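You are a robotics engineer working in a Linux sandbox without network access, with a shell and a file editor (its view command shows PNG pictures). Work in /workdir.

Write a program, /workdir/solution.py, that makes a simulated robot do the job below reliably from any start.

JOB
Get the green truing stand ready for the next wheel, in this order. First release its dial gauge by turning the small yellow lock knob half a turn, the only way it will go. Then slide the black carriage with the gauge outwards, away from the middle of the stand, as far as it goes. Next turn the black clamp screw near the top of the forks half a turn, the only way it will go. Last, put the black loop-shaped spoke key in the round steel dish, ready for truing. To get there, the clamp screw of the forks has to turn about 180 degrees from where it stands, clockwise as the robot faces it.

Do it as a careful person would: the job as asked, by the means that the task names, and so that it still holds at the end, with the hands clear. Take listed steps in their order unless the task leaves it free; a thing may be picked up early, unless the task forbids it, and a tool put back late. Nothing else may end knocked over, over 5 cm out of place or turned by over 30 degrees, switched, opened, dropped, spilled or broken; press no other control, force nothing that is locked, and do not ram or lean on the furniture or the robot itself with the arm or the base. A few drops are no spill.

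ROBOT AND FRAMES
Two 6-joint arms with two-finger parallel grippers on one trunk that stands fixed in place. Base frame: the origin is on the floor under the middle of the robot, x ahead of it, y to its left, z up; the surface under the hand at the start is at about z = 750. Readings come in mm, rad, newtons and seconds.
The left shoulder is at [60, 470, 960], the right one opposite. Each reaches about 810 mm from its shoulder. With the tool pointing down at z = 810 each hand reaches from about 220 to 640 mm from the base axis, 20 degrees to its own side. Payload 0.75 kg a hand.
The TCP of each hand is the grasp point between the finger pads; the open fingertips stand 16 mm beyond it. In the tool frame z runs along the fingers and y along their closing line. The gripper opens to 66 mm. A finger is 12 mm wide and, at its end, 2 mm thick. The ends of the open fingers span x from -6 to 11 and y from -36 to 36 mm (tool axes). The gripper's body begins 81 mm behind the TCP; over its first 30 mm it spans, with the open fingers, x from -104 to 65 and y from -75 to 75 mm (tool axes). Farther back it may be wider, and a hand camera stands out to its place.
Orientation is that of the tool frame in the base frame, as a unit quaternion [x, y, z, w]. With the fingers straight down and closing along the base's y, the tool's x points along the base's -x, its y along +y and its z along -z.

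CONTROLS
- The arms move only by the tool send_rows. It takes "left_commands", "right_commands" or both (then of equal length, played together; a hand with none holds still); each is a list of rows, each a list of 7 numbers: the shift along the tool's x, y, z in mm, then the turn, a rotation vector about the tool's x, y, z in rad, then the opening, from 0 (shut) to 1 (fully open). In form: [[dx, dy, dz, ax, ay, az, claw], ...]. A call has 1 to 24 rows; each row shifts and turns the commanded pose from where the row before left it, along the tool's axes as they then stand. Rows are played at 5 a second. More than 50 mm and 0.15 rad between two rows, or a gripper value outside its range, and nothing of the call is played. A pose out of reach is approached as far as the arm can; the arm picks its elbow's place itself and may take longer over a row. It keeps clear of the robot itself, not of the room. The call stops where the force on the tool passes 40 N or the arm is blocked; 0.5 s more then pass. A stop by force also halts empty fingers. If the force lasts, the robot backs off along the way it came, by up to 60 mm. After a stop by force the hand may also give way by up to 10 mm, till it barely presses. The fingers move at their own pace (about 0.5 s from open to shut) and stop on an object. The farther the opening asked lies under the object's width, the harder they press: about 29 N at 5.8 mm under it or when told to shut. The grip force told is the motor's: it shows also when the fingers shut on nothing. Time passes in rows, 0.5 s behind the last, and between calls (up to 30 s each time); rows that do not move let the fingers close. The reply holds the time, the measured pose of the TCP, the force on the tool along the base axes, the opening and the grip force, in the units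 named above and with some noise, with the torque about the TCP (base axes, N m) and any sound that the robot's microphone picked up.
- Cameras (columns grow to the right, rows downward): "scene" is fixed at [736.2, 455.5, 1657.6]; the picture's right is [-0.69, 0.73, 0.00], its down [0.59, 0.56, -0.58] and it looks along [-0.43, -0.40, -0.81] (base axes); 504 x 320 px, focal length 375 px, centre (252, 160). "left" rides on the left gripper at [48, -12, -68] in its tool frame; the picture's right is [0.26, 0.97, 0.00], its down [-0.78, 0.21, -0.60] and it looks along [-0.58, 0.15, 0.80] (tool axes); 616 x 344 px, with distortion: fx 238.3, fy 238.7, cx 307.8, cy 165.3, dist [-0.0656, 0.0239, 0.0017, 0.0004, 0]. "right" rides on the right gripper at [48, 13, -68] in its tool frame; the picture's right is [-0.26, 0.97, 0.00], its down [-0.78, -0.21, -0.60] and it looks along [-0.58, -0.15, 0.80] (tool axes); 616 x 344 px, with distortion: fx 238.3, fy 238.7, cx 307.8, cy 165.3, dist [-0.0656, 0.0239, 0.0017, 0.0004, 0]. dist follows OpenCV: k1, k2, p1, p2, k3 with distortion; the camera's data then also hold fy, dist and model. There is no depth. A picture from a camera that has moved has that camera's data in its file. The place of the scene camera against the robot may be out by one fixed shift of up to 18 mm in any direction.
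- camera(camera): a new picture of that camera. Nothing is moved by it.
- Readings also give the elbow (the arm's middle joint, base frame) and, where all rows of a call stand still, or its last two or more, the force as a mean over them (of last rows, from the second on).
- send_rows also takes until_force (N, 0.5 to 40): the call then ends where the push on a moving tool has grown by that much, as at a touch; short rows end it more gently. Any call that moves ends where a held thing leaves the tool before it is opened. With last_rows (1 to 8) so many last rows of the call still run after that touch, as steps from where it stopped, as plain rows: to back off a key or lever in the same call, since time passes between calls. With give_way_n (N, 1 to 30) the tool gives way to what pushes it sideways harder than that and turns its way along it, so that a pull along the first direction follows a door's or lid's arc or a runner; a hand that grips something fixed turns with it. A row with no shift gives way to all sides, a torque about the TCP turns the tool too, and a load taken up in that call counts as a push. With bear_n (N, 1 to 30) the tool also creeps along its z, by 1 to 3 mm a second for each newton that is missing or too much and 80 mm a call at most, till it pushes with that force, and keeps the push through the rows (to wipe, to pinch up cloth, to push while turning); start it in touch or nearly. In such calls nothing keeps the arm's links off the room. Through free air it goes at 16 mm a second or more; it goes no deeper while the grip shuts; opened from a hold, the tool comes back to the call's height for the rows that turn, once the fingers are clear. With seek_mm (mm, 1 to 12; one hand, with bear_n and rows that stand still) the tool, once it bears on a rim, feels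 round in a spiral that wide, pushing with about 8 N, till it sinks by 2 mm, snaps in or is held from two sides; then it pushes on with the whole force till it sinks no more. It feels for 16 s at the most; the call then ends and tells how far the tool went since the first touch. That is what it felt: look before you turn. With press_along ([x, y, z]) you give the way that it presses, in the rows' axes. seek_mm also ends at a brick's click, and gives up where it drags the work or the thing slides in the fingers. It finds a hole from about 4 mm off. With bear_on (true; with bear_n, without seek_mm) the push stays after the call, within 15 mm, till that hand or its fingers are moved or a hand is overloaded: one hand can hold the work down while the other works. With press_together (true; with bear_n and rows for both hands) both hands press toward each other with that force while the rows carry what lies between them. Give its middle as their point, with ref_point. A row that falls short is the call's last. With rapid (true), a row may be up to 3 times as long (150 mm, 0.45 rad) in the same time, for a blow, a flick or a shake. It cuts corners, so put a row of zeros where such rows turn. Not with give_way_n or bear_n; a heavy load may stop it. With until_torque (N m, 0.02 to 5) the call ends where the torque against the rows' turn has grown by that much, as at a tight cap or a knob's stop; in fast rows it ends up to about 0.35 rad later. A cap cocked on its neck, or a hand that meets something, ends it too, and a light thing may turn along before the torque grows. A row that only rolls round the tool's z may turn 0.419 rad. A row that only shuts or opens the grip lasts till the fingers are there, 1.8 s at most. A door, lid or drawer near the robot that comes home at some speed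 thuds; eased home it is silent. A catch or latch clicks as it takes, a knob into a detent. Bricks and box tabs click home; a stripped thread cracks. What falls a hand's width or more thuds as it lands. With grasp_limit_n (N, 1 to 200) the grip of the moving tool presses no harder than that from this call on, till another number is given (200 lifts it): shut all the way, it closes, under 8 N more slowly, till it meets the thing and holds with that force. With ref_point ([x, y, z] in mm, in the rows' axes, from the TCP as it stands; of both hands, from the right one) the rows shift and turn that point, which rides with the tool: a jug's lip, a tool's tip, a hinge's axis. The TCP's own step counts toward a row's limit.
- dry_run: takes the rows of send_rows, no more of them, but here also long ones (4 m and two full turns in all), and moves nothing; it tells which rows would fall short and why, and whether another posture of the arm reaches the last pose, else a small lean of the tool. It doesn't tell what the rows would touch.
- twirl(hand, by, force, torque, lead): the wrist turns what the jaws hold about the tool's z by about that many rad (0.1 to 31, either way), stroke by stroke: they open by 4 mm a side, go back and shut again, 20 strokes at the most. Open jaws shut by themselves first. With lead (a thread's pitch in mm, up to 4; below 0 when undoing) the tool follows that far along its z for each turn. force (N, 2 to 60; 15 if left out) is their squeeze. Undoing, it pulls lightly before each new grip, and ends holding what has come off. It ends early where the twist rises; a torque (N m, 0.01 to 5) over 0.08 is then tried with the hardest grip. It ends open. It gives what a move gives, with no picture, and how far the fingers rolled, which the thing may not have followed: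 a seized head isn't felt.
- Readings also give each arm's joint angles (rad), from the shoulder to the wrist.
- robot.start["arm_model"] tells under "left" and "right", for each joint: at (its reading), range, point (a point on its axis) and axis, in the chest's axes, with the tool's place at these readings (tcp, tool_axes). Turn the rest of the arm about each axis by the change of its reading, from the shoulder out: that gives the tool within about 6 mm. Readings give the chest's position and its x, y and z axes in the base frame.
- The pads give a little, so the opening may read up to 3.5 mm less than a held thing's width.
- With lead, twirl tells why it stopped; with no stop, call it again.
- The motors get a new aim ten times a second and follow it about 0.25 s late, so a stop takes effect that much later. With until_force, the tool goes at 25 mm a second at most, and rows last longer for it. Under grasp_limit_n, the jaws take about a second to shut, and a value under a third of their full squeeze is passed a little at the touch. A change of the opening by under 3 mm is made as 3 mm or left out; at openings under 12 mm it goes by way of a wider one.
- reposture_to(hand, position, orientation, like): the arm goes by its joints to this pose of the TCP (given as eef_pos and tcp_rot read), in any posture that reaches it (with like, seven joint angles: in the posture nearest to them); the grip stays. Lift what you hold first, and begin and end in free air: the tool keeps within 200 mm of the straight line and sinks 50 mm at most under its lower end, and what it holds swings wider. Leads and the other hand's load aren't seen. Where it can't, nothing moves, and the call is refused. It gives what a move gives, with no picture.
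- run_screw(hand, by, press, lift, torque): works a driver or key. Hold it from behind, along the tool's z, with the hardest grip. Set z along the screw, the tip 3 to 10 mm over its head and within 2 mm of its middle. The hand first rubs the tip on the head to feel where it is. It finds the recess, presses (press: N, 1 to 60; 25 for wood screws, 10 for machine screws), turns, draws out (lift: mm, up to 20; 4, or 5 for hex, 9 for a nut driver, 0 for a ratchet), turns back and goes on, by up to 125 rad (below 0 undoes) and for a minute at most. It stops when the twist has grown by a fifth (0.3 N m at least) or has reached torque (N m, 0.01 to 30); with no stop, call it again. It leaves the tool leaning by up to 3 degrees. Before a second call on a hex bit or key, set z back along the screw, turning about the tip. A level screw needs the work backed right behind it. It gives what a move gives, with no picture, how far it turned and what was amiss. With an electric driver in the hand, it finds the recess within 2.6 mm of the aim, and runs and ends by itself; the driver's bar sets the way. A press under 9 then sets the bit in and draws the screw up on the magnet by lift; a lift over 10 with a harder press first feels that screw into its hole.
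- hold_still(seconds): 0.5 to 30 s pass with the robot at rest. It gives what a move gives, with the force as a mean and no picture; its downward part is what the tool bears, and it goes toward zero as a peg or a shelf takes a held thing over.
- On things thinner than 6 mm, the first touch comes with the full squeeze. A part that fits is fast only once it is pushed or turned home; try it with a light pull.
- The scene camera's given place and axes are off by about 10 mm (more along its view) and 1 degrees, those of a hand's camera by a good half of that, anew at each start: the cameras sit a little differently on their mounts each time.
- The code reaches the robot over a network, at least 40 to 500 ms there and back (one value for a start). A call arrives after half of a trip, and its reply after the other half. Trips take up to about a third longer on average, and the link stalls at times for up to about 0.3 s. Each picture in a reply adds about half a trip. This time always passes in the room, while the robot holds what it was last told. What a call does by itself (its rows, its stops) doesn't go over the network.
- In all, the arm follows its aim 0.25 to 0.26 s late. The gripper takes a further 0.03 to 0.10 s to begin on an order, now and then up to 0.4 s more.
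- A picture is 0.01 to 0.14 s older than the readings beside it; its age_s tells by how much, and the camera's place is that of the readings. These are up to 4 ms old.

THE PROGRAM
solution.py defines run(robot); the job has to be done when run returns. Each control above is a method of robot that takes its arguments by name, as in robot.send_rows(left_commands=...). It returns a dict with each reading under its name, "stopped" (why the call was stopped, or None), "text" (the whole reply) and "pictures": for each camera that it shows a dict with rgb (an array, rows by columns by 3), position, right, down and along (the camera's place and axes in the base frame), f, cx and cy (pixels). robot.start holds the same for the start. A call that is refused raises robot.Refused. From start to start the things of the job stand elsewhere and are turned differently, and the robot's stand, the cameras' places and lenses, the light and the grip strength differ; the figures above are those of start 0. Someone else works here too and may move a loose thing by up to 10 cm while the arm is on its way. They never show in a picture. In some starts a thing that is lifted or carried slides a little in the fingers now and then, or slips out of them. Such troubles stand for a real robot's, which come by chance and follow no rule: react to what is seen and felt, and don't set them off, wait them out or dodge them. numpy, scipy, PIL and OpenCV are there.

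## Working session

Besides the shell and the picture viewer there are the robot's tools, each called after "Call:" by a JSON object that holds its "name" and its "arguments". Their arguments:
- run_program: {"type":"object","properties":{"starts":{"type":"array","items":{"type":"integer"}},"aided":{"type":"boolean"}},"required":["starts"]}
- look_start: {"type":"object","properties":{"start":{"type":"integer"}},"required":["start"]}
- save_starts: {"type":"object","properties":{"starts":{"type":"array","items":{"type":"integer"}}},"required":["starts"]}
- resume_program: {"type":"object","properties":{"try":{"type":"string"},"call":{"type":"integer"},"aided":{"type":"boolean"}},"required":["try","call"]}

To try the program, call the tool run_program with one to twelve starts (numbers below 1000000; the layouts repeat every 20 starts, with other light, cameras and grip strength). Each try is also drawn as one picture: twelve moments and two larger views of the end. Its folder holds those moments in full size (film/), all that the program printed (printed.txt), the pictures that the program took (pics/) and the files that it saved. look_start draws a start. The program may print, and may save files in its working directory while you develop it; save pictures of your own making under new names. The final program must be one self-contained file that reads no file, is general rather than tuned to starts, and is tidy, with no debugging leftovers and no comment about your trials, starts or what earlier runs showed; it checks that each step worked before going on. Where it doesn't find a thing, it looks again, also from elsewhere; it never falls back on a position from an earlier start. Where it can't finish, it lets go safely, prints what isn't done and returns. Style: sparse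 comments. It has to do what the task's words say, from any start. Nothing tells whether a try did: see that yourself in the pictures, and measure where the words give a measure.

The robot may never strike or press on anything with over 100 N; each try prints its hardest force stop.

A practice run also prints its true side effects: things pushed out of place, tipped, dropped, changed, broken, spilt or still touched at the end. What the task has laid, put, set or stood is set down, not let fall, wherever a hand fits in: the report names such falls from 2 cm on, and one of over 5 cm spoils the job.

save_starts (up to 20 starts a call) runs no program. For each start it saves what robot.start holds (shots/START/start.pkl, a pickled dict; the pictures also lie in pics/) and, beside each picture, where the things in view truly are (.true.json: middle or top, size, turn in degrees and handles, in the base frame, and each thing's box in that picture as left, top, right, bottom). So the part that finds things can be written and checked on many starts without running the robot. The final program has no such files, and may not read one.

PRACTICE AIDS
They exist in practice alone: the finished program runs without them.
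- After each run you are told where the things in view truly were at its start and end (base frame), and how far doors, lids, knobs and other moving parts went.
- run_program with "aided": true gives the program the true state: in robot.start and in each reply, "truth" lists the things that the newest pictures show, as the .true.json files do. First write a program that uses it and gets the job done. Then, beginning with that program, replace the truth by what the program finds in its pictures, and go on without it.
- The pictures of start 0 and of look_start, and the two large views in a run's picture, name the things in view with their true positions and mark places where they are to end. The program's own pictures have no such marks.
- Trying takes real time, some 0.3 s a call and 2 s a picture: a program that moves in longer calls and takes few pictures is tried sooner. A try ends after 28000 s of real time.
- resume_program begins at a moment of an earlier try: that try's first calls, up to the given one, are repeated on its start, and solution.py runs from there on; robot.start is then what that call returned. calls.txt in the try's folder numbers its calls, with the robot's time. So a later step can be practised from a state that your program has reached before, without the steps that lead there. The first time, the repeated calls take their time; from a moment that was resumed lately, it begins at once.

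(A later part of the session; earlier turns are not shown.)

Call:
{"name": "run_program", "arguments": {"starts": [1010,1011,1012,1013,1014,1015,1016,1017,1018,1019]}}

```text
start 1010: the program ran to its end; ended at 432 s after 259 calls; force stops 0; side effects: none; picture: runs/026_start1010/film.png
truly, at the start (base frame, mm): lock knob of the gauge middle [481.0, 108.0, 781.0], turned to 180.0 degrees (shut 0.0, open 180.0); gauge carriage middle [481.0, 73.0, 837.0], slid to 0.0 (shut 0.0, open 40.0); clamp screw of the forks middle [445.0, -50.0, 940.0], turned to 0.0 degrees (shut 0.0, open 1080.0); spoke key middle [361.0, 324.0, 754.0], turned -161.0 degrees; steel parts dish middle [564.0, 271.0, 771.0], turned 160.0 degrees; moving fork middle [487.0, -50.0, 954.0], slid to 0.0 (shut 0.0, open 7.0); gauge plunger middle [533.0, 71.0, 863.0], slid to -0.0 (shut 0.0, open 8.0); truing stand middle [550.0, -15.0, 879.0], turned -180.0 degrees
truly, at the end (base frame, mm): lock knob of the gauge middle [441.0, 108.0, 781.0], turned to 0.0 degrees (shut 0.0, open 180.0); gauge carriage middle [441.0, 73.0, 837.0], slid to 40.0 (shut 0.0, open 40.0); clamp screw of the forks middle [445.0, -50.0, 940.0], turned to 179.2 degrees (shut 0.0, open 1080.0); spoke key middle [515.0, 231.0, 768.0], turned -176.0 degrees; steel parts dish middle [515.0, 230.0, 771.0], turned 160.0 degrees; moving fork middle [488.0, -50.0, 954.0], slid to 1.2 (shut 0.0, open 7.0); gauge plunger middle [493.0, 71.0, 863.0], slid to -0.0 (shut 0.0, open 8.0)
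truly, parts that move: lock knob of the gauge turns from 0 (shut) to 180 (open) degrees: 180 at the start, -0 to 180 on the way, 0 at the end; gauge carriage slides from 0 (shut) to 40 (open) mm: 0 at the start, 0 to 40 on the way, 40 at the end; clamp screw of the forks turns from 0 (shut) to 1080 (open) degrees: 0 at the start, 0 to 179.2 on the way, 179.2 at the end; moving fork slides from 0 (shut) to 7 (open) mm: 0 at the start, 0 to 1.2 on the way, 1.2 at the end; gauge plunger slides from 0 (shut) to 8 (open) mm: -0 at the start, -0 to -0 on the way, -0 at the end; gauge needle turns from -5 (shut) to 600 (open) degrees: -0 at the start, -0 to -0 on the way, -0 at the end

start 1011: the program ran to its end; ended at 415 s after 261 calls; force stops 0; side effects: none; picture: runs/026_start1011/film.png
truly, at the start (base frame, mm): lock knob of the gauge middle [431.0, -42.0, 781.0], turned to 180.0 degrees (shut 0.0, open 180.0); gauge carriage middle [431.0, -77.0, 837.0], slid to 0.0 (shut 0.0, open 40.0); clamp screw of the forks middle [395.0, -200.0, 940.0], turned to 0.0 degrees (shut 0.0, open 1080.0); spoke key middle [335.0, 78.0, 754.0], turned 135.0 degrees; steel parts dish middle [530.0, 117.0, 771.0], turned -172.0 degrees; moving fork middle [437.0, -200.0, 954.0], slid to 0.0 (shut 0.0, open 7.0); gauge plunger middle [483.0, -79.0, 863.0], slid to -0.0 (shut 0.0, open 8.0); truing stand middle [500.0, -165.0, 879.0], turned 180.0 degrees
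truly, at the end (base frame, mm): lock knob of the gauge middle [391.0, -42.0, 781.0], turned to 0.0 degrees (shut 0.0, open 180.0); gauge carriage middle [391.0, -77.0, 837.0], slid to 40.0 (shut 0.0, open 40.0); clamp screw of the forks middle [395.0, -200.0, 940.0], turned to 181.3 degrees (shut 0.0, open 1080.0); spoke key middle [526.0, 123.0, 768.0], turned 145.0 degrees; steel parts dish middle [530.0, 117.0, 771.0], turned -172.0 degrees; moving fork middle [438.0, -200.0, 954.0], slid to 1.2 (shut 0.0, open 7.0); truing stand middle [500.0, -165.0, 879.0], turned 180.0 degrees
truly, parts that move: lock knob of the gauge turns from 0 (shut) to 180 (open) degrees: 180 at the start, -0 to 180 on the way, 0 at the end; gauge carriage slides from 0 (shut) to 40 (open) mm: 0 at the start, 0 to 40 on the way, 40 at the end; clamp screw of the forks turns from 0 (shut) to 1080 (open) degrees: 0 at the start, 0 to 181.3 on the way, 181.3 at the end; moving fork slides from 0 (shut) to 7 (open) mm: 0 at the start, 0 to 1.2 on the way, 1.2 at the end; gauge plunger slides from 0 (shut) to 8 (open) mm: -0 at the start, -0 to -0 on the way, -0 at the end; gauge needle turns from -5 (shut) to 600 (open) degrees: -0 at the start, -0 to -0 on the way, -0 at the end

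start 1012: the program ran to its end; ended at 422 s after 257 calls; force stops 1, the hardest at 40 N; side effects: none; picture: runs/026_start1012/film.png
truly, at the start (base frame, mm): lock knob of the gauge middle [431.0, -42.0, 781.0], turned to 180.0 degrees (shut 0.0, open 180.0); gauge carriage middle [431.0, -77.0, 837.0], slid to 0.0 (shut 0.0, open 40.0); clamp screw of the forks middle [395.0, -200.0, 940.0], turned to 0.0 degrees (shut 0.0, open 1080.0); spoke key middle [372.0, 136.0, 754.0], turned 87.0 degrees; steel parts dish middle [588.0, 177.0, 771.0], turned 108.0 degrees; moving fork middle [437.0, -200.0, 954.0], slid to 0.0 (shut 0.0, open 7.0); gauge plunger middle [483.0, -79.0, 863.0], slid to -0.0 (shut 0.0, open 8.0); truing stand middle [500.0, -165.0, 879.0], turned 180.0 degrees
truly, at the end (base frame, mm): lock knob of the gauge middle [391.0, -42.0, 781.0], turned to 0.0 degrees (shut 0.0, open 180.0); gauge carriage middle [391.0, -77.0, 837.0], slid to 40.0 (shut 0.0, open 40.0); clamp screw of the forks middle [395.0, -200.0, 940.0], turned to 181.1 degrees (shut 0.0, open 1080.0); spoke key middle [584.0, 177.0, 768.0], turned 114.0 degrees; steel parts dish middle [588.0, 177.0, 771.0], turned 108.0 degrees; moving fork middle [438.0, -200.0, 954.0], slid to 1.2 (shut 0.0, open 7.0); truing stand middle [500.0, -165.0, 879.0], turned 180.0 degrees
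truly, parts that move: lock knob of the gauge turns from 0 (shut) to 180 (open) degrees: 180 at the start, -0 to 180 on the way, 0 at the end; gauge carriage slides from 0 (shut) to 40 (open) mm: 0 at the start, 0 to 40 on the way, 40 at the end; clamp screw of the forks turns from 0 (shut) to 1080 (open) degrees: 0 at the start, 0 to 181.1 on the way, 181.1 at the end; moving fork slides from 0 (shut) to 7 (open) mm: 0 at the start, 0 to 1.2 on the way, 1.2 at the end; gauge plunger slides from 0 (shut) to 8 (open) mm: -0 at the start, -0 to -0 on the way, -0 at the end; gauge needle turns from -5 (shut) to 600 (open) degrees: -0 at the start, -0 to -0 on the way, -0 at the end

start 1013: the program ran to its end; ended at 458 s after 272 calls; force stops 0; side effects: none; picture: runs/026_start1013/film.png
truly, at the start (base frame, mm): lock knob of the gauge middle [481.0, 58.0, 781.0], turned to 180.0 degrees (shut 0.0, open 180.0); gauge carriage middle [481.0, 23.0, 837.0], slid to 0.0 (shut 0.0, open 40.0); clamp screw of the forks middle [445.0, -100.0, 940.0], turned to 0.0 degrees (shut 0.0, open 1080.0); spoke key middle [533.0, 168.0, 754.0], turned 45.0 degrees; steel parts dish middle [619.0, 308.0, 771.0], turned 86.0 degrees; moving fork middle [487.0, -100.0, 954.0], slid to 0.0 (shut 0.0, open 7.0); gauge needle middle [481.0, 32.0, 867.0], turned to -0.0 degrees (shut -5.0, open 600.0); truing stand middle [550.0, -65.0, 879.0], turned -180.0 degrees
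truly, at the end (base frame, mm): lock knob of the gauge middle [442.0, 58.0, 781.0], turned to 0.0 degrees (shut 0.0, open 180.0); gauge carriage middle [442.0, 23.0, 837.0], slid to 39.1 (shut 0.0, open 40.0); clamp screw of the forks middle [445.0, -100.0, 940.0], turned to 174.1 degrees (shut 0.0, open 1080.0); spoke key middle [614.0, 309.0, 768.0], turned 9.0 degrees; steel parts dish middle [619.0, 307.0, 771.0], turned 87.0 degrees; moving fork middle [488.0, -100.0, 954.0], slid to 1.2 (shut 0.0, open 7.0)
truly, parts that move: lock knob of the gauge turns from 0 (shut) to 180 (open) degrees: 180 at the start, -0 to 180 on the way, 0 at the end; gauge carriage slides from 0 (shut) to 40 (open) mm: 0 at the start, 0 to 39.1 on the way, 39.1 at the end; clamp screw of the forks turns from 0 (shut) to 1080 (open) degrees: 0 at the start, 0 to 174.1 on the way, 174.1 at the end; moving fork slides from 0 (shut) to 7 (open) mm: 0 at the start, 0 to 1.2 on the way, 1.2 at the end; gauge needle turns from -5 (shut) to 600 (open) degrees: -0 at the start, -0 to -0 on the way, -0 at the end; gauge plunger slides from 0 (shut) to 8 (open) mm: -0 at the start, -0 to -0 on the way, -0 at the end

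start 1014: the program ran to its end; ended at 458 s after 276 calls; force stops 0; side effects: none; picture: runs/026_start1014/film.png
truly, at the start (base frame, mm): lock knob of the gauge middle [481.0, 8.0, 781.0], turned to 180.0 degrees (shut 0.0, open 180.0); gauge carriage middle [481.0, -27.0, 837.0], slid to 0.0 (shut 0.0, open 40.0); clamp screw of the forks middle [445.0, -150.0, 940.0], turned to 0.0 degrees (shut 0.0, open 1080.0); spoke key middle [350.0, 237.0, 754.0], turned -70.0 degrees; steel parts dish middle [609.0, 288.0, 771.0], turned 93.0 degrees; moving fork middle [487.0, -150.0, 954.0], slid to 0.0 (shut 0.0, open 7.0); gauge needle middle [481.0, -18.0, 867.0], turned to -0.0 degrees (shut -5.0, open 600.0); gauge plunger middle [533.0, -29.0, 863.0], slid to -0.0 (shut 0.0, open 8.0); truing stand middle [550.0, -115.0, 879.0], turned 180.0 degrees
truly, at the end (base frame, mm): lock knob of the gauge middle [441.0, 8.0, 781.0], turned to 0.0 degrees (shut 0.0, open 180.0); gauge carriage middle [441.0, -27.0, 837.0], slid to 40.0 (shut 0.0, open 40.0); clamp screw of the forks middle [445.0, -150.0, 940.0], turned to 179.1 degrees (shut 0.0, open 1080.0); spoke key middle [601.0, 289.0, 768.0], turned -47.0 degrees; steel parts dish middle [608.0, 288.0, 771.0], turned 92.0 degrees; moving fork middle [488.0, -150.0, 954.0], slid to 1.2 (shut 0.0, open 7.0); truing stand middle [550.0, -115.0, 879.0], turned 180.0 degrees
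truly, parts that move: lock knob of the gauge turns from 0 (shut) to 180 (open) degrees: 180 at the start, -0 to 180 on the way, 0 at the end; gauge carriage slides from 0 (shut) to 40 (open) mm: 0 at the start, 0 to 40 on the way, 40 at the end; clamp screw of the forks turns from 0 (shut) to 1080 (open) degrees: 0 at the start, 0 to 179.1 on the way, 179.1 at the end; moving fork slides from 0 (shut) to 7 (open) mm: 0 at the start, 0 to 1.2 on the way, 1.2 at the end; gauge needle turns from -5 (shut) to 600 (open) degrees: -0 at the start, -0 to -0 on the way, -0 at the end; gauge plunger slides from 0 (shut) to 8 (open) mm: -0 at the start, -0 to -0 on the way, -0 at the end

start 1015: the program ran to its end; ended at 476 s after 307 calls; force stops 0; side effects: none; picture: runs/026_start1015/film.png
truly, at the start (base frame, mm): lock knob of the gauge middle [431.0, 58.0, 781.0], turned to 180.0 degrees (shut 0.0, open 180.0); gauge carriage middle [431.0, 23.0, 837.0], slid to 0.0 (shut 0.0, open 40.0); clamp screw of the forks middle [395.0, -100.0, 940.0], turned to 0.0 degrees (shut 0.0, open 1080.0); spoke key middle [234.0, 114.0, 754.0], turned -123.0 degrees; steel parts dish middle [576.0, 283.0, 771.0], turned -69.0 degrees; moving fork middle [437.0, -100.0, 954.0], slid to 0.0 (shut 0.0, open 7.0); gauge plunger middle [483.0, 21.0, 863.0], slid to -0.0 (shut 0.0, open 8.0); truing stand middle [500.0, -65.0, 879.0], turned 180.0 degrees
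truly, at the end (base frame, mm): lock knob of the gauge middle [391.0, 58.0, 781.0], turned to 0.0 degrees (shut 0.0, open 180.0); gauge carriage middle [391.0, 23.0, 837.0], slid to 40.0 (shut 0.0, open 40.0); clamp screw of the forks middle [395.0, -100.0, 940.0], turned to 178.2 degrees (shut 0.0, open 1080.0); spoke key middle [568.0, 289.0, 768.0], turned -49.0 degrees; steel parts dish middle [576.0, 283.0, 771.0], turned -69.0 degrees; moving fork middle [438.0, -100.0, 954.0], slid to 1.2 (shut 0.0, open 7.0); gauge plunger middle [443.0, 21.0, 863.0], slid to -0.0 (shut 0.0, open 8.0); truing stand middle [500.0, -65.0, 879.0], turned 180.0 degrees; spoke 2 anticlockwise of the valve hole middle [627.0, -517.0, 862.0], turned to -0.0 degrees (shut 0.0, open 25.0); spoke 4 anticlockwise of the valve hole middle [628.0, -533.0, 867.0], turned to -0.0 degrees (shut 0.0, open 25.0)
truly, parts that move: lock knob of the gauge turns from 0 (shut) to 180 (open) degrees: 180 at the start, -0 to 180 on the way, 0 at the end; gauge carriage slides from 0 (shut) to 40 (open) mm: 0 at the start, 0 to 40 on the way, 40 at the end; clamp screw of the forks turns from 0 (shut) to 1080 (open) degrees: 0 at the start, 0 to 178.2 on the way, 178.2 at the end; moving fork slides from 0 (shut) to 7 (open) mm: 0 at the start, 0 to 1.2 on the way, 1.2 at the end; gauge plunger slides from 0 (shut) to 8 (open) mm: -0 at the start, -0 to -0 on the way, -0 at the end; spoke 28 anticlockwise of the valve hole turns from 0 (shut) to 25 (open) degrees: -0 at the start, -0 to -0 on the way, -0 at the end; spoke 4 anticlockwise of the valve hole turns from 0 (shut) to 25 (open) degrees: -0 at the start, -0 to -0 on the way, -0 at the end; gauge needle turns from -5 (shut) to 600 (open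) degrees: -0 at the start, -0 to -0 on the way, -0 at the end

start 1016: the program ran to its end; ended at 410 s after 262 calls; force stops 0; side effects: none; picture: runs/026_start1016/film.png
truly, at the start (base frame, mm): lock knob of the gauge middle [381.0, 58.0, 781.0], turned to 180.0 degrees (shut 0.0, open 180.0); gauge carriage middle [381.0, 23.0, 837.0], slid to 0.0 (shut 0.0, open 40.0); clamp screw of the forks middle [345.0, -100.0, 940.0], turned to 0.0 degrees (shut 0.0, open 1080.0); spoke key middle [290.0, 268.0, 754.0], turned -89.0 degrees; steel parts dish middle [452.0, 186.0, 771.0], turned 88.0 degrees; moving fork middle [387.0, -100.0, 954.0], slid to 0.0 (shut 0.0, open 7.0); truing stand middle [450.0, -65.0, 879.0], turned 180.0 degrees
truly, at the end (base frame, mm): lock knob of the gauge middle [341.0, 58.0, 781.0], turned to 0.0 degrees (shut 0.0, open 180.0); gauge carriage middle [341.0, 23.0, 837.0], slid to 40.0 (shut 0.0, open 40.0); clamp screw of the forks middle [345.0, -100.0, 940.0], turned to 178.7 degrees (shut 0.0, open 1080.0); spoke key middle [447.0, 189.0, 768.0], turned -63.0 degrees; steel parts dish middle [452.0, 186.0, 771.0], turned 88.0 degrees; moving fork middle [388.0, -100.0, 954.0], slid to 1.2 (shut 0.0, open 7.0); spoke 2 anticlockwise of the valve hole middle [577.0, -517.0, 862.0], turned to -0.0 degrees (shut 0.0, open 25.0); truing stand middle [450.0, -65.0, 879.0], turned 180.0 degrees; spoke 28 anticlockwise of the valve hole middle [603.0, -461.0, 846.0], turned to -0.0 degrees (shut 0.0, open 25.0); spoke 4 anticlockwise of the valve hole middle [578.0, -533.0, 867.0], turned to -0.0 degrees (shut 0.0, open 25.0); spoke 27 anticlockwise of the valve hole middle [592.0, -468.0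, 822.0], turned to -0.0 degrees (shut 0.0, open 25.0); spoke 26 anticlockwise of the valve hole middle [614.0, -452.0, 838.0], turned to -0.0 degrees (shut 0.0, open 25.0); spoke 3 anticlockwise of the valve hole middle [571.0, -542.0, 842.0], turned to -0.0 degrees (shut 0.0, open 25.0); spoke 5 anticlockwise of the valve hole middle [574.0, -558.0, 842.0], turned to 0.0 degrees (shut 0.0, open 25.0)
truly, parts that move: lock knob of the gauge turns from 0 (shut) to 180 (open) degrees: 180 at the start, -0 to 180 on the way, 0 at the end; gauge carriage slides from 0 (shut) to 40 (open) mm: 0 at the start, 0 to 40 on the way, 40 at the end; clamp screw of the forks turns from 0 (shut) to 1080 (open) degrees: 0 at the start, 0 to 178.7 on the way, 178.7 at the end; moving fork slides from 0 (shut) to 7 (open) mm: 0 at the start, 0 to 1.2 on the way, 1.2 at the end; spoke 28 anticlockwise of the valve hole turns from 0 (shut) to 25 (open) degrees: -0 at the start, -0 to -0 on the way, -0 at the end; gauge needle turns from -5 (shut) to 600 (open) degrees: -0 at the start, -0 to -0 on the way, -0 at the end; gauge plunger slides from 0 (shut) to 8 (open) mm: -0 at the start, -0 to -0 on the way, -0 at the end; spoke 4 anticlockwise of the valve hole turns from 0 (shut) to 25 (open) degrees: -0 at the start, -0 to -0 on the way, -0 at the end

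start 1017: the program ran to its end; ended at 478 s after 278 calls; force stops 0; side effects: none; picture: runs/026_start1017/film.png
truly, at the start (base frame, mm): lock knob of the gauge middle [481.0, 58.0, 781.0], turned to 180.0 degrees (shut 0.0, open 180.0); gauge carriage middle [481.0, 23.0, 837.0], slid to 0.0 (shut 0.0, open 40.0); clamp screw of the forks middle [445.0, -100.0, 940.0], turned to 0.0 degrees (shut 0.0, open 1080.0); spoke key middle [430.0, 316.0, 754.0], turned -42.0 degrees; steel parts dish middle [626.0, 219.0, 771.0], turned -19.0 degrees; moving fork middle [487.0, -100.0, 954.0], slid to 0.0 (shut 0.0, open 7.0); gauge needle middle [481.0, 32.0, 867.0], turned to -0.0 degrees (shut -5.0, open 600.0); gauge plunger middle [533.0, 21.0, 863.0], slid to -0.0 (shut 0.0, open 8.0); truing stand middle [550.0, -65.0, 879.0], turned 180.0 degrees
truly, at the end (base frame, mm): lock knob of the gauge middle [441.0, 58.0, 781.0], turned to 0.0 degrees (shut 0.0, open 180.0); gauge carriage middle [441.0, 23.0, 837.0], slid to 40.0 (shut 0.0, open 40.0); clamp screw of the forks middle [445.0, -100.0, 940.0], turned to 180.1 degrees (shut 0.0, open 1080.0); spoke key middle [615.0, 219.0, 768.0], turned -23.0 degrees; steel parts dish middle [625.0, 219.0, 771.0], turned -19.0 degrees; moving fork middle [488.0, -100.0, 954.0], slid to 1.2 (shut 0.0, open 7.0)
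truly, parts that move: lock knob of the gauge turns from 0 (shut) to 180 (open) degrees: 180 at the start, -0 to 180 on the way, 0 at the end; gauge carriage slides from 0 (shut) to 40 (open) mm: 0 at the start, 0 to 40 on the way, 40 at the end; clamp screw of the forks turns from 0 (shut) to 1080 (open) degrees: 0 at the start, 0 to 180.1 on the way, 180.1 at the end; moving fork slides from 0 (shut) to 7 (open) mm: 0 at the start, 0 to 1.2 on the way, 1.2 at the end; gauge needle turns from -5 (shut) to 600 (open) degrees: -0 at the start, -0 to -0 on the way, -0 at the end; gauge plunger slides from 0 (shut) to 8 (open) mm: -0 at the start, -0 to -0 on the way, -0 at the end

start 1018: the program ran to its end; ended at 498 s after 332 calls; force stops 1, the hardest at 40 N; side effects: none; picture: runs/026_start1018/film.png
truly, at the start (base frame, mm): lock knob of the gauge middle [481.0, 8.0, 781.0], turned to 180.0 degrees (shut 0.0, open 180.0); gauge carriage middle [481.0, -27.0, 837.0], slid to 0.0 (shut 0.0, open 40.0); clamp screw of the forks middle [445.0, -150.0, 940.0], turned to 0.0 degrees (shut 0.0, open 1080.0); spoke key middle [294.0, 78.0, 754.0], turned -154.0 degrees; steel parts dish middle [601.0, 258.0, 771.0], turned -26.0 degrees; moving fork middle [487.0, -150.0, 954.0], slid to 0.0 (shut 0.0, open 7.0); gauge plunger middle [533.0, -29.0, 863.0], slid to -0.0 (shut 0.0, open 8.0); truing stand middle [550.0, -115.0, 879.0], turned 180.0 degrees
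truly, at the end (base frame, mm): lock knob of the gauge middle [441.0, 8.0, 781.0], turned to 0.0 degrees (shut 0.0, open 180.0); gauge carriage middle [441.0, -27.0, 837.0], slid to 40.0 (shut 0.0, open 40.0); clamp screw of the forks middle [445.0, -150.0, 940.0], turned to 181.9 degrees (shut 0.0, open 1080.0); spoke key middle [595.0, 258.0, 768.0], turned -170.0 degrees; steel parts dish middle [600.0, 258.0, 771.0], turned -25.0 degrees; moving fork middle [488.0, -150.0, 954.0], slid to 1.2 (shut 0.0, open 7.0); truing stand middle [550.0, -115.0, 879.0], turned 180.0 degrees
truly, parts that move: lock knob of the gauge turns from 0 (shut) to 180 (open) degrees: 180 at the start, -0 to 180 on the way, 0 at the end; gauge carriage slides from 0 (shut) to 40 (open) mm: 0 at the start, 0 to 40 on the way, 40 at the end; clamp screw of the forks turns from 0 (shut) to 1080 (open) degrees: 0 at the start, 0 to 181.9 on the way, 181.9 at the end; moving fork slides from 0 (shut) to 7 (open) mm: 0 at the start, 0 to 1.2 on the way, 1.2 at the end; gauge plunger slides from 0 (shut) to 8 (open) mm: -0 at the start, -0 to -0 on the way, -0 at the end; gauge needle turns from -5 (shut) to 600 (open) degrees: -0 at the start, -0 to -0 on the way, -0 at the end

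start 1019: the program ran to its end; ended at 478 s after 286 calls; force stops 0; side effects: none; picture: runs/026_start1019/film.png
truly, at the start (base frame, mm): lock knob of the gauge middle [481.0, 8.0, 781.0], turned to 180.0 degrees (shut 0.0, open 180.0); gauge carriage middle [481.0, -27.0, 837.0], slid to 0.0 (shut 0.0, open 40.0); clamp screw of the forks middle [445.0, -150.0, 940.0], turned to 0.0 degrees (shut 0.0, open 1080.0); spoke key middle [424.0, 148.0, 754.0], turned -96.0 degrees; steel parts dish middle [562.0, 141.0, 771.0], turned 7.0 degrees; moving fork middle [487.0, -150.0, 954.0], slid to 0.0 (shut 0.0, open 7.0); gauge plunger middle [533.0, -29.0, 863.0], slid to -0.0 (shut 0.0, open 8.0); truing stand middle [550.0, -115.0, 879.0], turned -180.0 degrees
truly, at the end (base frame, mm): lock knob of the gauge middle [441.0, 8.0, 781.0], turned to 0.0 degrees (shut 0.0, open 180.0); gauge carriage middle [441.0, -27.0, 837.0], slid to 40.0 (shut 0.0, open 40.0); clamp screw of the forks middle [445.0, -150.0, 940.0], turned to 181.4 degrees (shut 0.0, open 1080.0); spoke key middle [556.0, 144.0, 768.0], turned -58.0 degrees; steel parts dish middle [561.0, 142.0, 771.0], turned 7.0 degrees; moving fork middle [488.0, -150.0, 954.0], slid to 1.2 (shut 0.0, open 7.0); truing stand middle [550.0, -115.0, 879.0], turned 180.0 degrees
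truly, parts that move: lock knob of the gauge turns from 0 (shut) to 180 (open) degrees: 180 at the start, -0 to 180 on the way, 0 at the end; gauge carriage slides from 0 (shut) to 40 (open) mm: 0 at the start, 0 to 40 on the way, 40 at the end; clamp screw of the forks turns from 0 (shut) to 1080 (open) degrees: 0 at the start, 0 to 181.4 on the way, 181.4 at the end; moving fork slides from 0 (shut) to 7 (open) mm: 0 at the start, 0 to 1.2 on the way, 1.2 at the end; gauge plunger slides from 0 (shut) to 8 (open) mm: -0 at the start, -0 to -0 on the way, -0 at the end; gauge needle turns from -5 (shut) to 600 (open) degrees: -0 at the start, -0 to -0 on the way, -0 at the end
```

```bash
cd /workdir; ls runs/026_start1018; for s in 1012 1018 1015; do echo $s; awk '{print $4}' runs/026_start$s/calls.txt | sort | uniq -c | tr '\n' ' '; echo; grep -v -E '^[0-9]+ [0-9.]+ s (send_rows|camera|dry_run)$' runs/026_start$s/calls.txt | cut -c1-220; done
```

```text
calls.txt
film
film.png
pics
printed.txt
solution.py
1012
     43 camera       6 dry_run       6 reposture_to     202 send_rows 
2 6.3 s reposture_to
113 184.4 s reposture_to
156 252.1 s reposture_to
193 323.6 s reposture_to
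247 409.1 s reposture_to
257 422.3 s reposture_to
1018
     48 camera       5 dry_run       6 reposture_to     273 send_rows 
2 5.8 s reposture_to
181 261.7 s reposture_to
224 324.3 s reposture_to
261 390.2 s reposture_to
322 486.7 s reposture_to
332 498.4 s reposture_to
1015
     48 camera       6 dry_run       7 reposture_to     246 send_rows 
2 6.4 s reposture_to
129 188.9 s reposture_to
159 237.5 s reposture_to
201 300.8 s reposture_to
240 372.2 s reposture_to
297 462.6 s reposture_to
307 475.5 s reposture_to
```

View /workdir/runs/026_start1018/film.png

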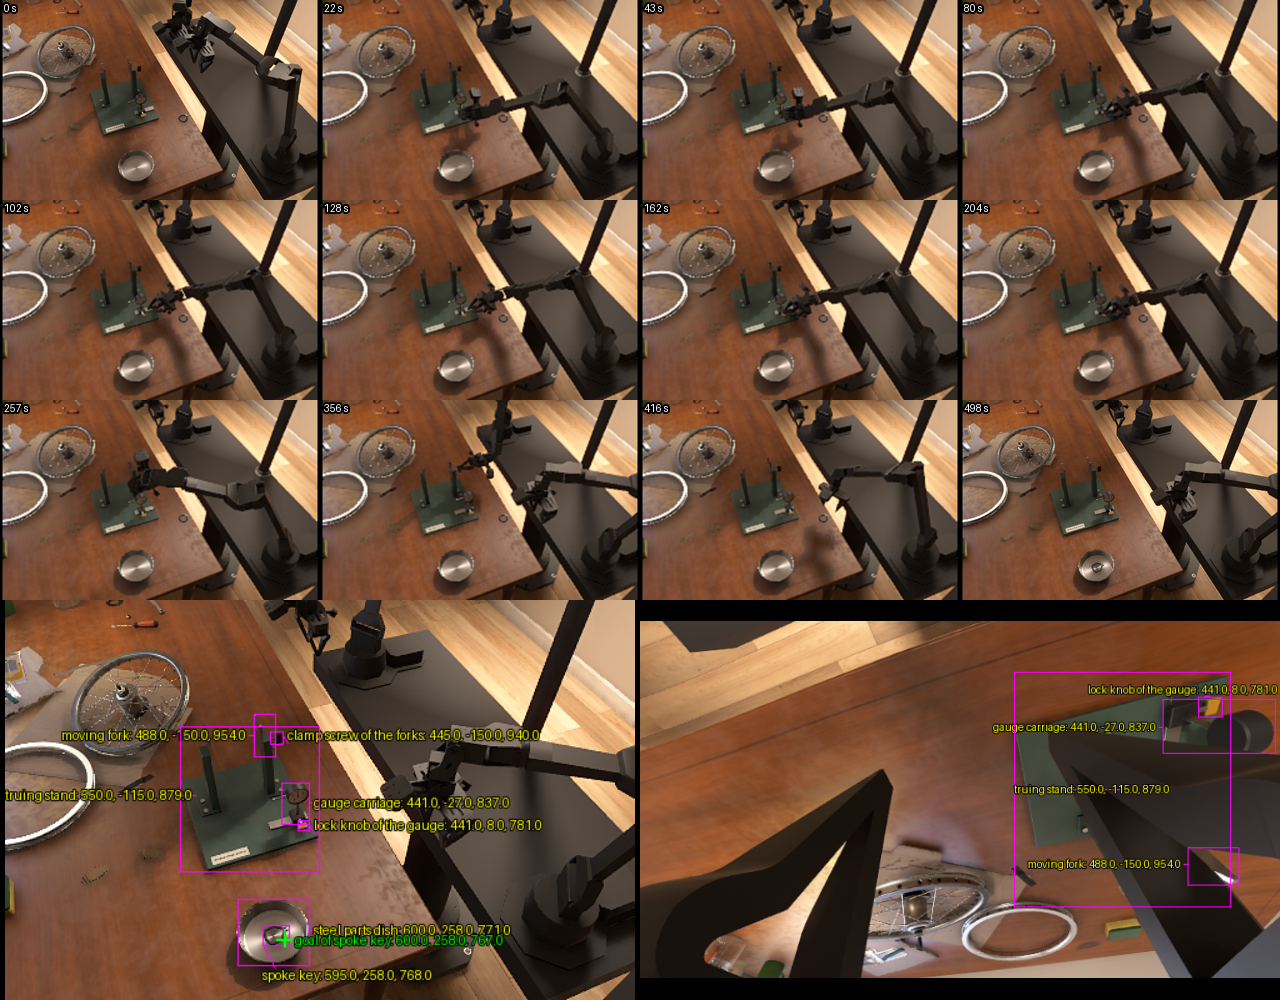

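```bash
cd /workdir && cat build.sh && cat src/devlog.py && grep -n "DEV" src/job.py src/key.py src/arm.py src/main.py | cut -c1-190 && ./build.sh && wc -l solution.py
```

```text
#!/bin/bash
# ./build.sh [FIRST]  -> development build with logging
cd /workdir/src; for p in kin cam fit hand stand find arm devlog job key main; do cat $p.py; echo; echo; done | sed "s/^FIRST = 0/FIRST = ${1:-0}/; s/^LAST = 4/LAST = ${2:-4}/" > ../solution.py
import pickle, traceback
FIRST = 0
LAST = 4
RESUMED = False
DEBUG = False
TRUTH = {}
VIEWS = []
np.set_printoptions(precision=1, suppress=True, linewidth=220)


def log(*a, end='\n'):
    with open('log.txt', 'a') as f:
        print(*a, file=f, end=end)


def true():
    t = lambda n: TRUTH.get(n, {}).get('now', np.nan)
    return 180 - t('lock knob of the gauge'), t('gauge carriage'), t('clamp screw of the forks')


def keep(tag, v, **more):
    VIEWS.append(dict(tag=tag, rgb=v.rgb, R=v.R, t=v.t, f=v.f, c=v.c, dist=v.dist, covered=v.covered, true=true(), truth=dict(TRUTH), **more))
    with open('views.pkl', 'ab') as f:
        pickle.dump(VIEWS.pop(), f)


def state(h):
    return 'lag', np.round(h.aim[0] - h.read[0]).astype(int), 'F', np.round(h.force).astype(int), '%.0f' % np.linalg.norm(h.force), 'w', h.width


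def trace(h, rows):
    with open('trace.pkl', 'ab') as f:
        pickle.dump(dict(hand=h.name, aim=h.aim, read=h.read, q=h.joints, t=h.reply['time_s'], F=h.force, w=h.width, rows=rows,
                         band=getattr(h, 'band', DEAD_BAND).copy(), note=h.__dict__.pop('note', None)), f)
src/job.py:14:        log('    sight %.2f' % score, 'W' * wide, end=' ')  # DEV
src/job.py:17:            log(hand.shift, np.degrees(rotvec(hand.twist)))  # DEV
src/job.py:19:        keep('lost', view)  # DEV
src/job.py:28:    keep(part, view)  # DEV
src/job.py:34:    log('  %s %.1f (%.2f) true' % (part, turn, score), np.array(true()))  # DEV
src/job.py:46:            log('  in', hand.place_of(point) - target, *state(hand))  # DEV
src/job.py:48:        log('  NOT in', hand.place_of(point) - target, *state(hand))  # DEV
src/job.py:76:    log('stroke %d %.0f %.0f' % (rise, first, last))  # DEV
src/job.py:82:        log('  shut', *state(hand))  # DEV
src/job.py:91:            log('  roll %.1f' % np.degrees(np.arctan2(-hand.pose[1][2, 1], hand.pose[1][0, 1])), *state(hand))  # DEV
src/job.py:138:    keep('slide', view)  # DEV
src/job.py:139:    log('  slide %.1f (%.2f) true' % (stand.slide, score), np.array(true()))  # DEV
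src/job.py:153:        log('  pull', here - begin, *state(hand))  # DEV
src/job.py:170:            log('  shut', *state(hand))  # DEV
src/job.py:215:            log('  shut', *state(hand))  # DEV
src/job.py:223:                log('  roll %.1f' % np.degrees(np.arctan2(-hand.pose[1][2, 1], -hand.pose[1][1, 1])), *state(hand))  # DEV
src/key.py:61:    keep('spot', view, near=near, finder=str(finder))  # DEV
src/key.py:69:        log('    not spotted')  # DEV
src/key.py:74:    log('    spot %s %.2f %.2f' % (type(thing).__name__, thing.score, fit), thing.origin, '%.0f' % np.degrees(thing.yaw), hand.shift, np.degrees(rotvec(hand.twist)))  # DEV
src/key.py:84:        keep('scene', scene)  # DEV
src/key.py:100:        log('  look at', place)  # DEV
src/key.py:118:        log('  down', hand.place_of(goal.tip) - goal.place, *state(hand))  # DEV
src/key.py:154:        log('  cannot', grasp)  # DEV
src/key.py:161:    log('pick', grasp, np.degrees(wrapped(goal.heading - bearing(hand, key.origin))))  # DEV
src/key.py:174:    log('  shut', *state(hand))  # DEV
src/key.py:176:    log('  lifted', hand.place_of(goal.tip) - goal.place, *state(hand))  # DEV
src/key.py:196:        log('  carried', hand.place_of(goal.tip), *state(hand))  # DEV
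src/key.py:217:            log('  release', *state(hand))  # DEV
src/arm.py:59:            trace(self, len(rows))  # DEV
src/arm.py:61:                log(self.name, 'STOP', self.reply["stopped"], [v for k, v in self.reply.items() if 'out of reach' in k], self.force)  # DEV
src/arm.py:130:        self.note = dict(need=need, lag=lag, held=held, miss=miss, two=len(aims))  # DEV
src/arm.py:168:            log('  parked', self.aim[0] - self.read[0], self.joints - goal, self.reply['time_s'])  # DEV
src/arm.py:175:            log('mount %.2f' % score, self.mount[1] - R.T @ (view.t - p))  # DEV
src/arm.py:186:        TRUTH.update({t['name']: t for t in (reply.get('truth') or [])})  # DEV
src/main.py:7:            log('stand', *[s.origin for s in found], np.degrees([s.yaw for s in found]))  # DEV
src/main.py:24:    steps = steps[FIRST:LAST]  # DEV
src/main.py:31:        if FIRST >= 2 and RESUMED: stand.knob, stand.slide = np.pi, 40.0  # DEV
src/main.py:35:            log('==', steps[0][0])  # DEV
src/main.py:41:                log('SETBACK', traceback.format_exc())  # DEV
1445 solution.py
```

Call:
{"name": "run_program", "arguments": {"starts": [1015,1018,1012,1013], "aided": true}}

```text
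start 1015: the program ran to its end; ended at 457 s after 294 calls; force stops 0; side effects: none; picture: runs/027_start1015/film.png
truly, at the start (base frame, mm): lock knob of the gauge middle [431.0, 58.0, 781.0], turned to 180.0 degrees (shut 0.0, open 180.0); gauge carriage middle [431.0, 23.0, 837.0], slid to 0.0 (shut 0.0, open 40.0); clamp screw of the forks middle [395.0, -100.0, 940.0], turned to 0.0 degrees (shut 0.0, open 1080.0); spoke key middle [234.0, 114.0, 754.0], turned -123.0 degrees; steel parts dish middle [576.0, 283.0, 771.0], turned -69.0 degrees; moving fork middle [437.0, -100.0, 954.0], slid to 0.0 (shut 0.0, open 7.0); gauge plunger middle [483.0, 21.0, 863.0], slid to -0.0 (shut 0.0, open 8.0); truing stand middle [500.0, -65.0, 879.0], turned 180.0 degrees
truly, at the end (base frame, mm): lock knob of the gauge middle [391.0, 58.0, 781.0], turned to 0.0 degrees (shut 0.0, open 180.0); gauge carriage middle [392.0, 23.0, 837.0], slid to 39.6 (shut 0.0, open 40.0); clamp screw of the forks middle [395.0, -100.0, 940.0], turned to 177.5 degrees (shut 0.0, open 1080.0); spoke key middle [564.0, 289.0, 768.0], turned -48.0 degrees; steel parts dish middle [577.0, 284.0, 771.0], turned -70.0 degrees; moving fork middle [438.0, -100.0, 954.0], slid to 1.2 (shut 0.0, open 7.0); gauge plunger middle [443.0, 21.0, 863.0], slid to -0.0 (shut 0.0, open 8.0); truing stand middle [500.0, -65.0, 879.0], turned 180.0 degrees; spoke 2 anticlockwise of the valve hole middle [627.0, -517.0, 862.0], turned to -0.0 degrees (shut 0.0, open 25.0); spoke 4 anticlockwise of the valve hole middle [628.0, -533.0, 867.0], turned to -0.0 degrees (shut 0.0, open 25.0)
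truly, parts that move: lock knob of the gauge turns from 0 (shut) to 180 (open) degrees: 180 at the start, -0 to 180 on the way, 0 at the end; gauge carriage slides from 0 (shut) to 40 (open) mm: 0 at the start, 0 to 39.6 on the way, 39.6 at the end; clamp screw of the forks turns from 0 (shut) to 1080 (open) degrees: 0 at the start, 0 to 177.5 on the way, 177.5 at the end; moving fork slides from 0 (shut) to 7 (open) mm: 0 at the start, 0 to 1.2 on the way, 1.2 at the end; gauge plunger slides from 0 (shut) to 8 (open) mm: -0 at the start, -0 to -0 on the way, -0 at the end; spoke 28 anticlockwise of the valve hole turns from 0 (shut) to 25 (open) degrees: -0 at the start, -0 to -0 on the way, -0 at the end; spoke 4 anticlockwise of the valve hole turns from 0 (shut) to 25 (open) degrees: -0 at the start, -0 to -0 on the way, -0 at the end; gauge needle turns from -5 (shut) to 600 (open) degrees: -0 at the start, -0 to -0 on the way, -0 at the end

start 1018: the program ran to its end; ended at 410 s after 268 calls; force stops 0; side effects: none; picture: runs/027_start1018/film.png
truly, at the start (base frame, mm): lock knob of the gauge middle [481.0, 8.0, 781.0], turned to 180.0 degrees (shut 0.0, open 180.0); gauge carriage middle [481.0, -27.0, 837.0], slid to 0.0 (shut 0.0, open 40.0); clamp screw of the forks middle [445.0, -150.0, 940.0], turned to 0.0 degrees (shut 0.0, open 1080.0); spoke key middle [294.0, 78.0, 754.0], turned -154.0 degrees; steel parts dish middle [601.0, 258.0, 771.0], turned -26.0 degrees; moving fork middle [487.0, -150.0, 954.0], slid to 0.0 (shut 0.0, open 7.0); gauge plunger middle [533.0, -29.0, 863.0], slid to -0.0 (shut 0.0, open 8.0); truing stand middle [550.0, -115.0, 879.0], turned 180.0 degrees
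truly, at the end (base frame, mm): lock knob of the gauge middle [441.0, 8.0, 781.0], turned to 0.0 degrees (shut 0.0, open 180.0); gauge carriage middle [441.0, -27.0, 837.0], slid to 40.0 (shut 0.0, open 40.0); clamp screw of the forks middle [445.0, -150.0, 940.0], turned to 180.5 degrees (shut 0.0, open 1080.0); spoke key middle [594.0, 259.0, 768.0], turned -171.0 degrees; steel parts dish middle [601.0, 258.0, 771.0], turned -25.0 degrees; moving fork middle [488.0, -150.0, 954.0], slid to 1.2 (shut 0.0, open 7.0); truing stand middle [550.0, -115.0, 879.0], turned 180.0 degrees
truly, parts that move: lock knob of the gauge turns from 0 (shut) to 180 (open) degrees: 180 at the start, -0 to 180 on the way, 0 at the end; gauge carriage slides from 0 (shut) to 40 (open) mm: 0 at the start, 0 to 40 on the way, 40 at the end; clamp screw of the forks turns from 0 (shut) to 1080 (open) degrees: 0 at the start, 0 to 180.5 on the way, 180.5 at the end; moving fork slides from 0 (shut) to 7 (open) mm: 0 at the start, 0 to 1.2 on the way, 1.2 at the end; gauge plunger slides from 0 (shut) to 8 (open) mm: -0 at the start, -0 to -0 on the way, -0 at the end; gauge needle turns from -5 (shut) to 600 (open) degrees: -0 at the start, -0 to -0 on the way, -0 at the end

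start 1012: the program ran to its end; ended at 474 s after 293 calls; force stops 0; side effects: none; picture: runs/027_start1012/film.png
truly, at the start (base frame, mm): lock knob of the gauge middle [431.0, -42.0, 781.0], turned to 180.0 degrees (shut 0.0, open 180.0); gauge carriage middle [431.0, -77.0, 837.0], slid to 0.0 (shut 0.0, open 40.0); clamp screw of the forks middle [395.0, -200.0, 940.0], turned to 0.0 degrees (shut 0.0, open 1080.0); spoke key middle [372.0, 136.0, 754.0], turned 87.0 degrees; steel parts dish middle [588.0, 177.0, 771.0], turned 108.0 degrees; moving fork middle [437.0, -200.0, 954.0], slid to 0.0 (shut 0.0, open 7.0); gauge plunger middle [483.0, -79.0, 863.0], slid to -0.0 (shut 0.0, open 8.0); truing stand middle [500.0, -165.0, 879.0], turned 180.0 degrees
truly, at the end (base frame, mm): lock knob of the gauge middle [391.0, -42.0, 781.0], turned to 0.0 degrees (shut 0.0, open 180.0); gauge carriage middle [391.0, -77.0, 837.0], slid to 40.0 (shut 0.0, open 40.0); clamp screw of the forks middle [395.0, -200.0, 940.0], turned to 178.6 degrees (shut 0.0, open 1080.0); spoke key middle [577.0, 180.0, 768.0], turned 113.0 degrees; steel parts dish middle [587.0, 177.0, 771.0], turned 108.0 degrees; moving fork middle [438.0, -200.0, 954.0], slid to 1.2 (shut 0.0, open 7.0); truing stand middle [500.0, -165.0, 879.0], turned 180.0 degrees
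truly, parts that move: lock knob of the gauge turns from 0 (shut) to 180 (open) degrees: 180 at the start, -0 to 180 on the way, 0 at the end; gauge carriage slides from 0 (shut) to 40 (open) mm: 0 at the start, 0 to 40 on the way, 40 at the end; clamp screw of the forks turns from 0 (shut) to 1080 (open) degrees: 0 at the start, 0 to 178.6 on the way, 178.6 at the end; moving fork slides from 0 (shut) to 7 (open) mm: 0 at the start, 0 to 1.2 on the way, 1.2 at the end; gauge plunger slides from 0 (shut) to 8 (open) mm: -0 at the start, -0 to -0 on the way, -0 at the end; gauge needle turns from -5 (shut) to 600 (open) degrees: -0 at the start, -0 to -0 on the way, -0 at the end

start 1013: the program ran to its end; ended at 455 s after 266 calls; force stops 0; side effects: none; picture: runs/027_start1013/film.png
truly, at the start (base frame, mm): lock knob of the gauge middle [481.0, 58.0, 781.0], turned to 180.0 degrees (shut 0.0, open 180.0); gauge carriage middle [481.0, 23.0, 837.0], slid to 0.0 (shut 0.0, open 40.0); clamp screw of the forks middle [445.0, -100.0, 940.0], turned to 0.0 degrees (shut 0.0, open 1080.0); spoke key middle [533.0, 168.0, 754.0], turned 45.0 degrees; steel parts dish middle [619.0, 308.0, 771.0], turned 86.0 degrees; moving fork middle [487.0, -100.0, 954.0], slid to 0.0 (shut 0.0, open 7.0); gauge needle middle [481.0, 32.0, 867.0], turned to -0.0 degrees (shut -5.0, open 600.0); truing stand middle [550.0, -65.0, 879.0], turned -180.0 degrees
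truly, at the end (base frame, mm): lock knob of the gauge middle [441.0, 58.0, 781.0], turned to 0.0 degrees (shut 0.0, open 180.0); gauge carriage middle [441.0, 23.0, 837.0], slid to 40.0 (shut 0.0, open 40.0); clamp screw of the forks middle [445.0, -100.0, 940.0], turned to 174.5 degrees (shut 0.0, open 1080.0); spoke key middle [613.0, 309.0, 768.0], turned 12.0 degrees; steel parts dish middle [619.0, 307.0, 771.0], turned 86.0 degrees; moving fork middle [488.0, -100.0, 954.0], slid to 1.2 (shut 0.0, open 7.0)
truly, parts that move: lock knob of the gauge turns from 0 (shut) to 180 (open) degrees: 180 at the start, -0 to 180 on the way, 0 at the end; gauge carriage slides from 0 (shut) to 40 (open) mm: 0 at the start, 0 to 40 on the way, 40 at the end; clamp screw of the forks turns from 0 (shut) to 1080 (open) degrees: 0 at the start, 0 to 174.5 on the way, 174.5 at the end; moving fork slides from 0 (shut) to 7 (open) mm: 0 at the start, 0 to 1.2 on the way, 1.2 at the end; gauge needle turns from -5 (shut) to 600 (open) degrees: -0 at the start, -0 to -0 on the way, -0 at the end; gauge plunger slides from 0 (shut) to 8 (open) mm: -0 at the start, -0 to -0 on the way, -0 at the end
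```

```bash
cd /workdir && for s in 1015 1018 1012 1013; do echo "#### $s"; grep -E "==|SETBACK|Failed|STOP|NOT in|stroke|knob [0-9-]|slide [0-9-]|screw [0-9-]" runs/027_start$s/log.txt | sed 's/^ *//' | cut -c1-70 | tr '\n' '|' | cut -c1-1500; echo; done
```

```text
#### 1015
== release the gauge's lock knob|knob -0.6 (0.38) true [0. 0. 0.]|stroke 58 -20 21|knob 38.4 (0.25) true [38.7  0.   0. ]|stroke 58 -20 21|knob 93.7 (0.22) true [110.9   0.    0. ]|stroke 58 16 21|knob 112.4 (0.48) true [110.6   0.1   0. ]|stroke 76 -60 -47|knob 121.8 (0.49) true [122.5   0.4   0. ]|stroke 76 -58 -34|knob 141.0 (0.47) true [143.8  -0.    0. ]|stroke 76 -58 -34|knob 165.6 (0.48) true [166.   0.   0.]|stroke 58 -14 4|knob 179.8 (0.57) true [180.  -0.   0.]|== slide the carriage outwards|slide 0.5 (0.60) true [180.  -0.   0.]|slide 39.6 (0.57) true [180.   39.6   0. ]|== turn the clamp screw half a turn|screw -2.1 (0.55) true [180.   39.6   0. ]|screw 178.7 (0.48) true [180.   39.6 177.5]|== put the spoke key in the dish|left STOP None ['row 10 (row 10: the arm is stretched; short by 19.0 m|

#### 1018
== release the gauge's lock knob|knob 0.7 (0.35) true [0. 0. 0.]|stroke 51 -20 21|knob 38.7 (0.44) true [40. -0.  0.]|stroke 51 -20 21|knob 107.7 (0.49) true [104.8  -0.    0. ]|stroke 76 -63 -50|knob 116.9 (0.50) true [117.2   0.    0. ]|stroke 76 -58 -34|knob 139.2 (0.47) true [140.1  -0.    0. ]|stroke 76 -58 -34|knob 161.4 (0.46) true [162.1  -0.    0. ]|stroke 51 -19 4|knob 179.5 (0.52) true [180.  -0.   0.]|== slide the carriage outwards|slide 0.3 (0.52) true [180.  -0.   0.]|slide 40.1 (0.52) true [180.  40.   0.]|== turn the clamp screw half a turn|screw 0.8 (0.48) true [180.  40.   0.]|screw 180.6 (0.52) true [180.   40.  180.5]|== put the spoke key in the dish|left STOP None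 ['row 10 (row 10: the arm is stretched; short by 10.0 m|

#### 1012
== release the gauge's lock knob|knob 1.0 (0.33) true [0. 0. 0.]|stroke 51 -20 21|knob 38.2 (0.45) true [40.2 -0.   0. ]|stroke 51 -20 21|knob 113.9 (0.48) true [110.7   0.    0. ]|stroke 76 -58 -34|knob 131.7 (0.45) true [132.2  -0.    0. ]|stroke 76 -58 -34|knob 142.3 (0.48) true [143.  -0.   0.]|stroke 76 -58 -34|knob 149.9 (0.48) true [150.3   0.    0. ]|stroke 76 -58 -34|knob 172.2 (0.49) true [172.  -0.   0.]|stroke 51 -8 4|knob 178.5 (0.49) true [180.  -0.   0.]|== slide the carriage outwards|slide 0.3 (0.53) true [180.  -0.   0.]|slide 39.8 (0.52) true [180.  40.   0.]|== turn the clamp screw half a turn|screw -0.7 (0.47) true [180.  40.   0.]|screw 179.8 (0.49) true [180.   40.  178.6]|== put the spoke key in the dish|

#### 1013
== release the gauge's lock knob|knob 0.2 (0.39) true [0. 0. 0.]|stroke 51 -20 21|knob 40.0 (0.47) true [39.8 -0.   0. ]|stroke 51 -20 21|knob 112.3 (0.50) true [110.3   0.1   0. ]|stroke 76 -60 -47|knob 121.7 (0.49) true [122.3   0.    0. ]|stroke 76 -58 -34|knob 143.8 (0.50) true [144.7   0.    0. ]|stroke 76 -58 -34|knob 167.6 (0.47) true [168.  -0.   0.]|stroke 51 -12 4|knob 179.9 (0.56) true [180.  -0.   0.]|== slide the carriage outwards|slide 0.2 (0.59) true [180.  -0.   0.]|slide 40.0 (0.59) true [180.  40.   0.]|== turn the clamp screw half a turn|screw -1.3 (0.48) true [180.  40.   0.]|screw 175.8 (0.57) true [180.   40.  174.5]|== put the spoke key in the dish|
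```

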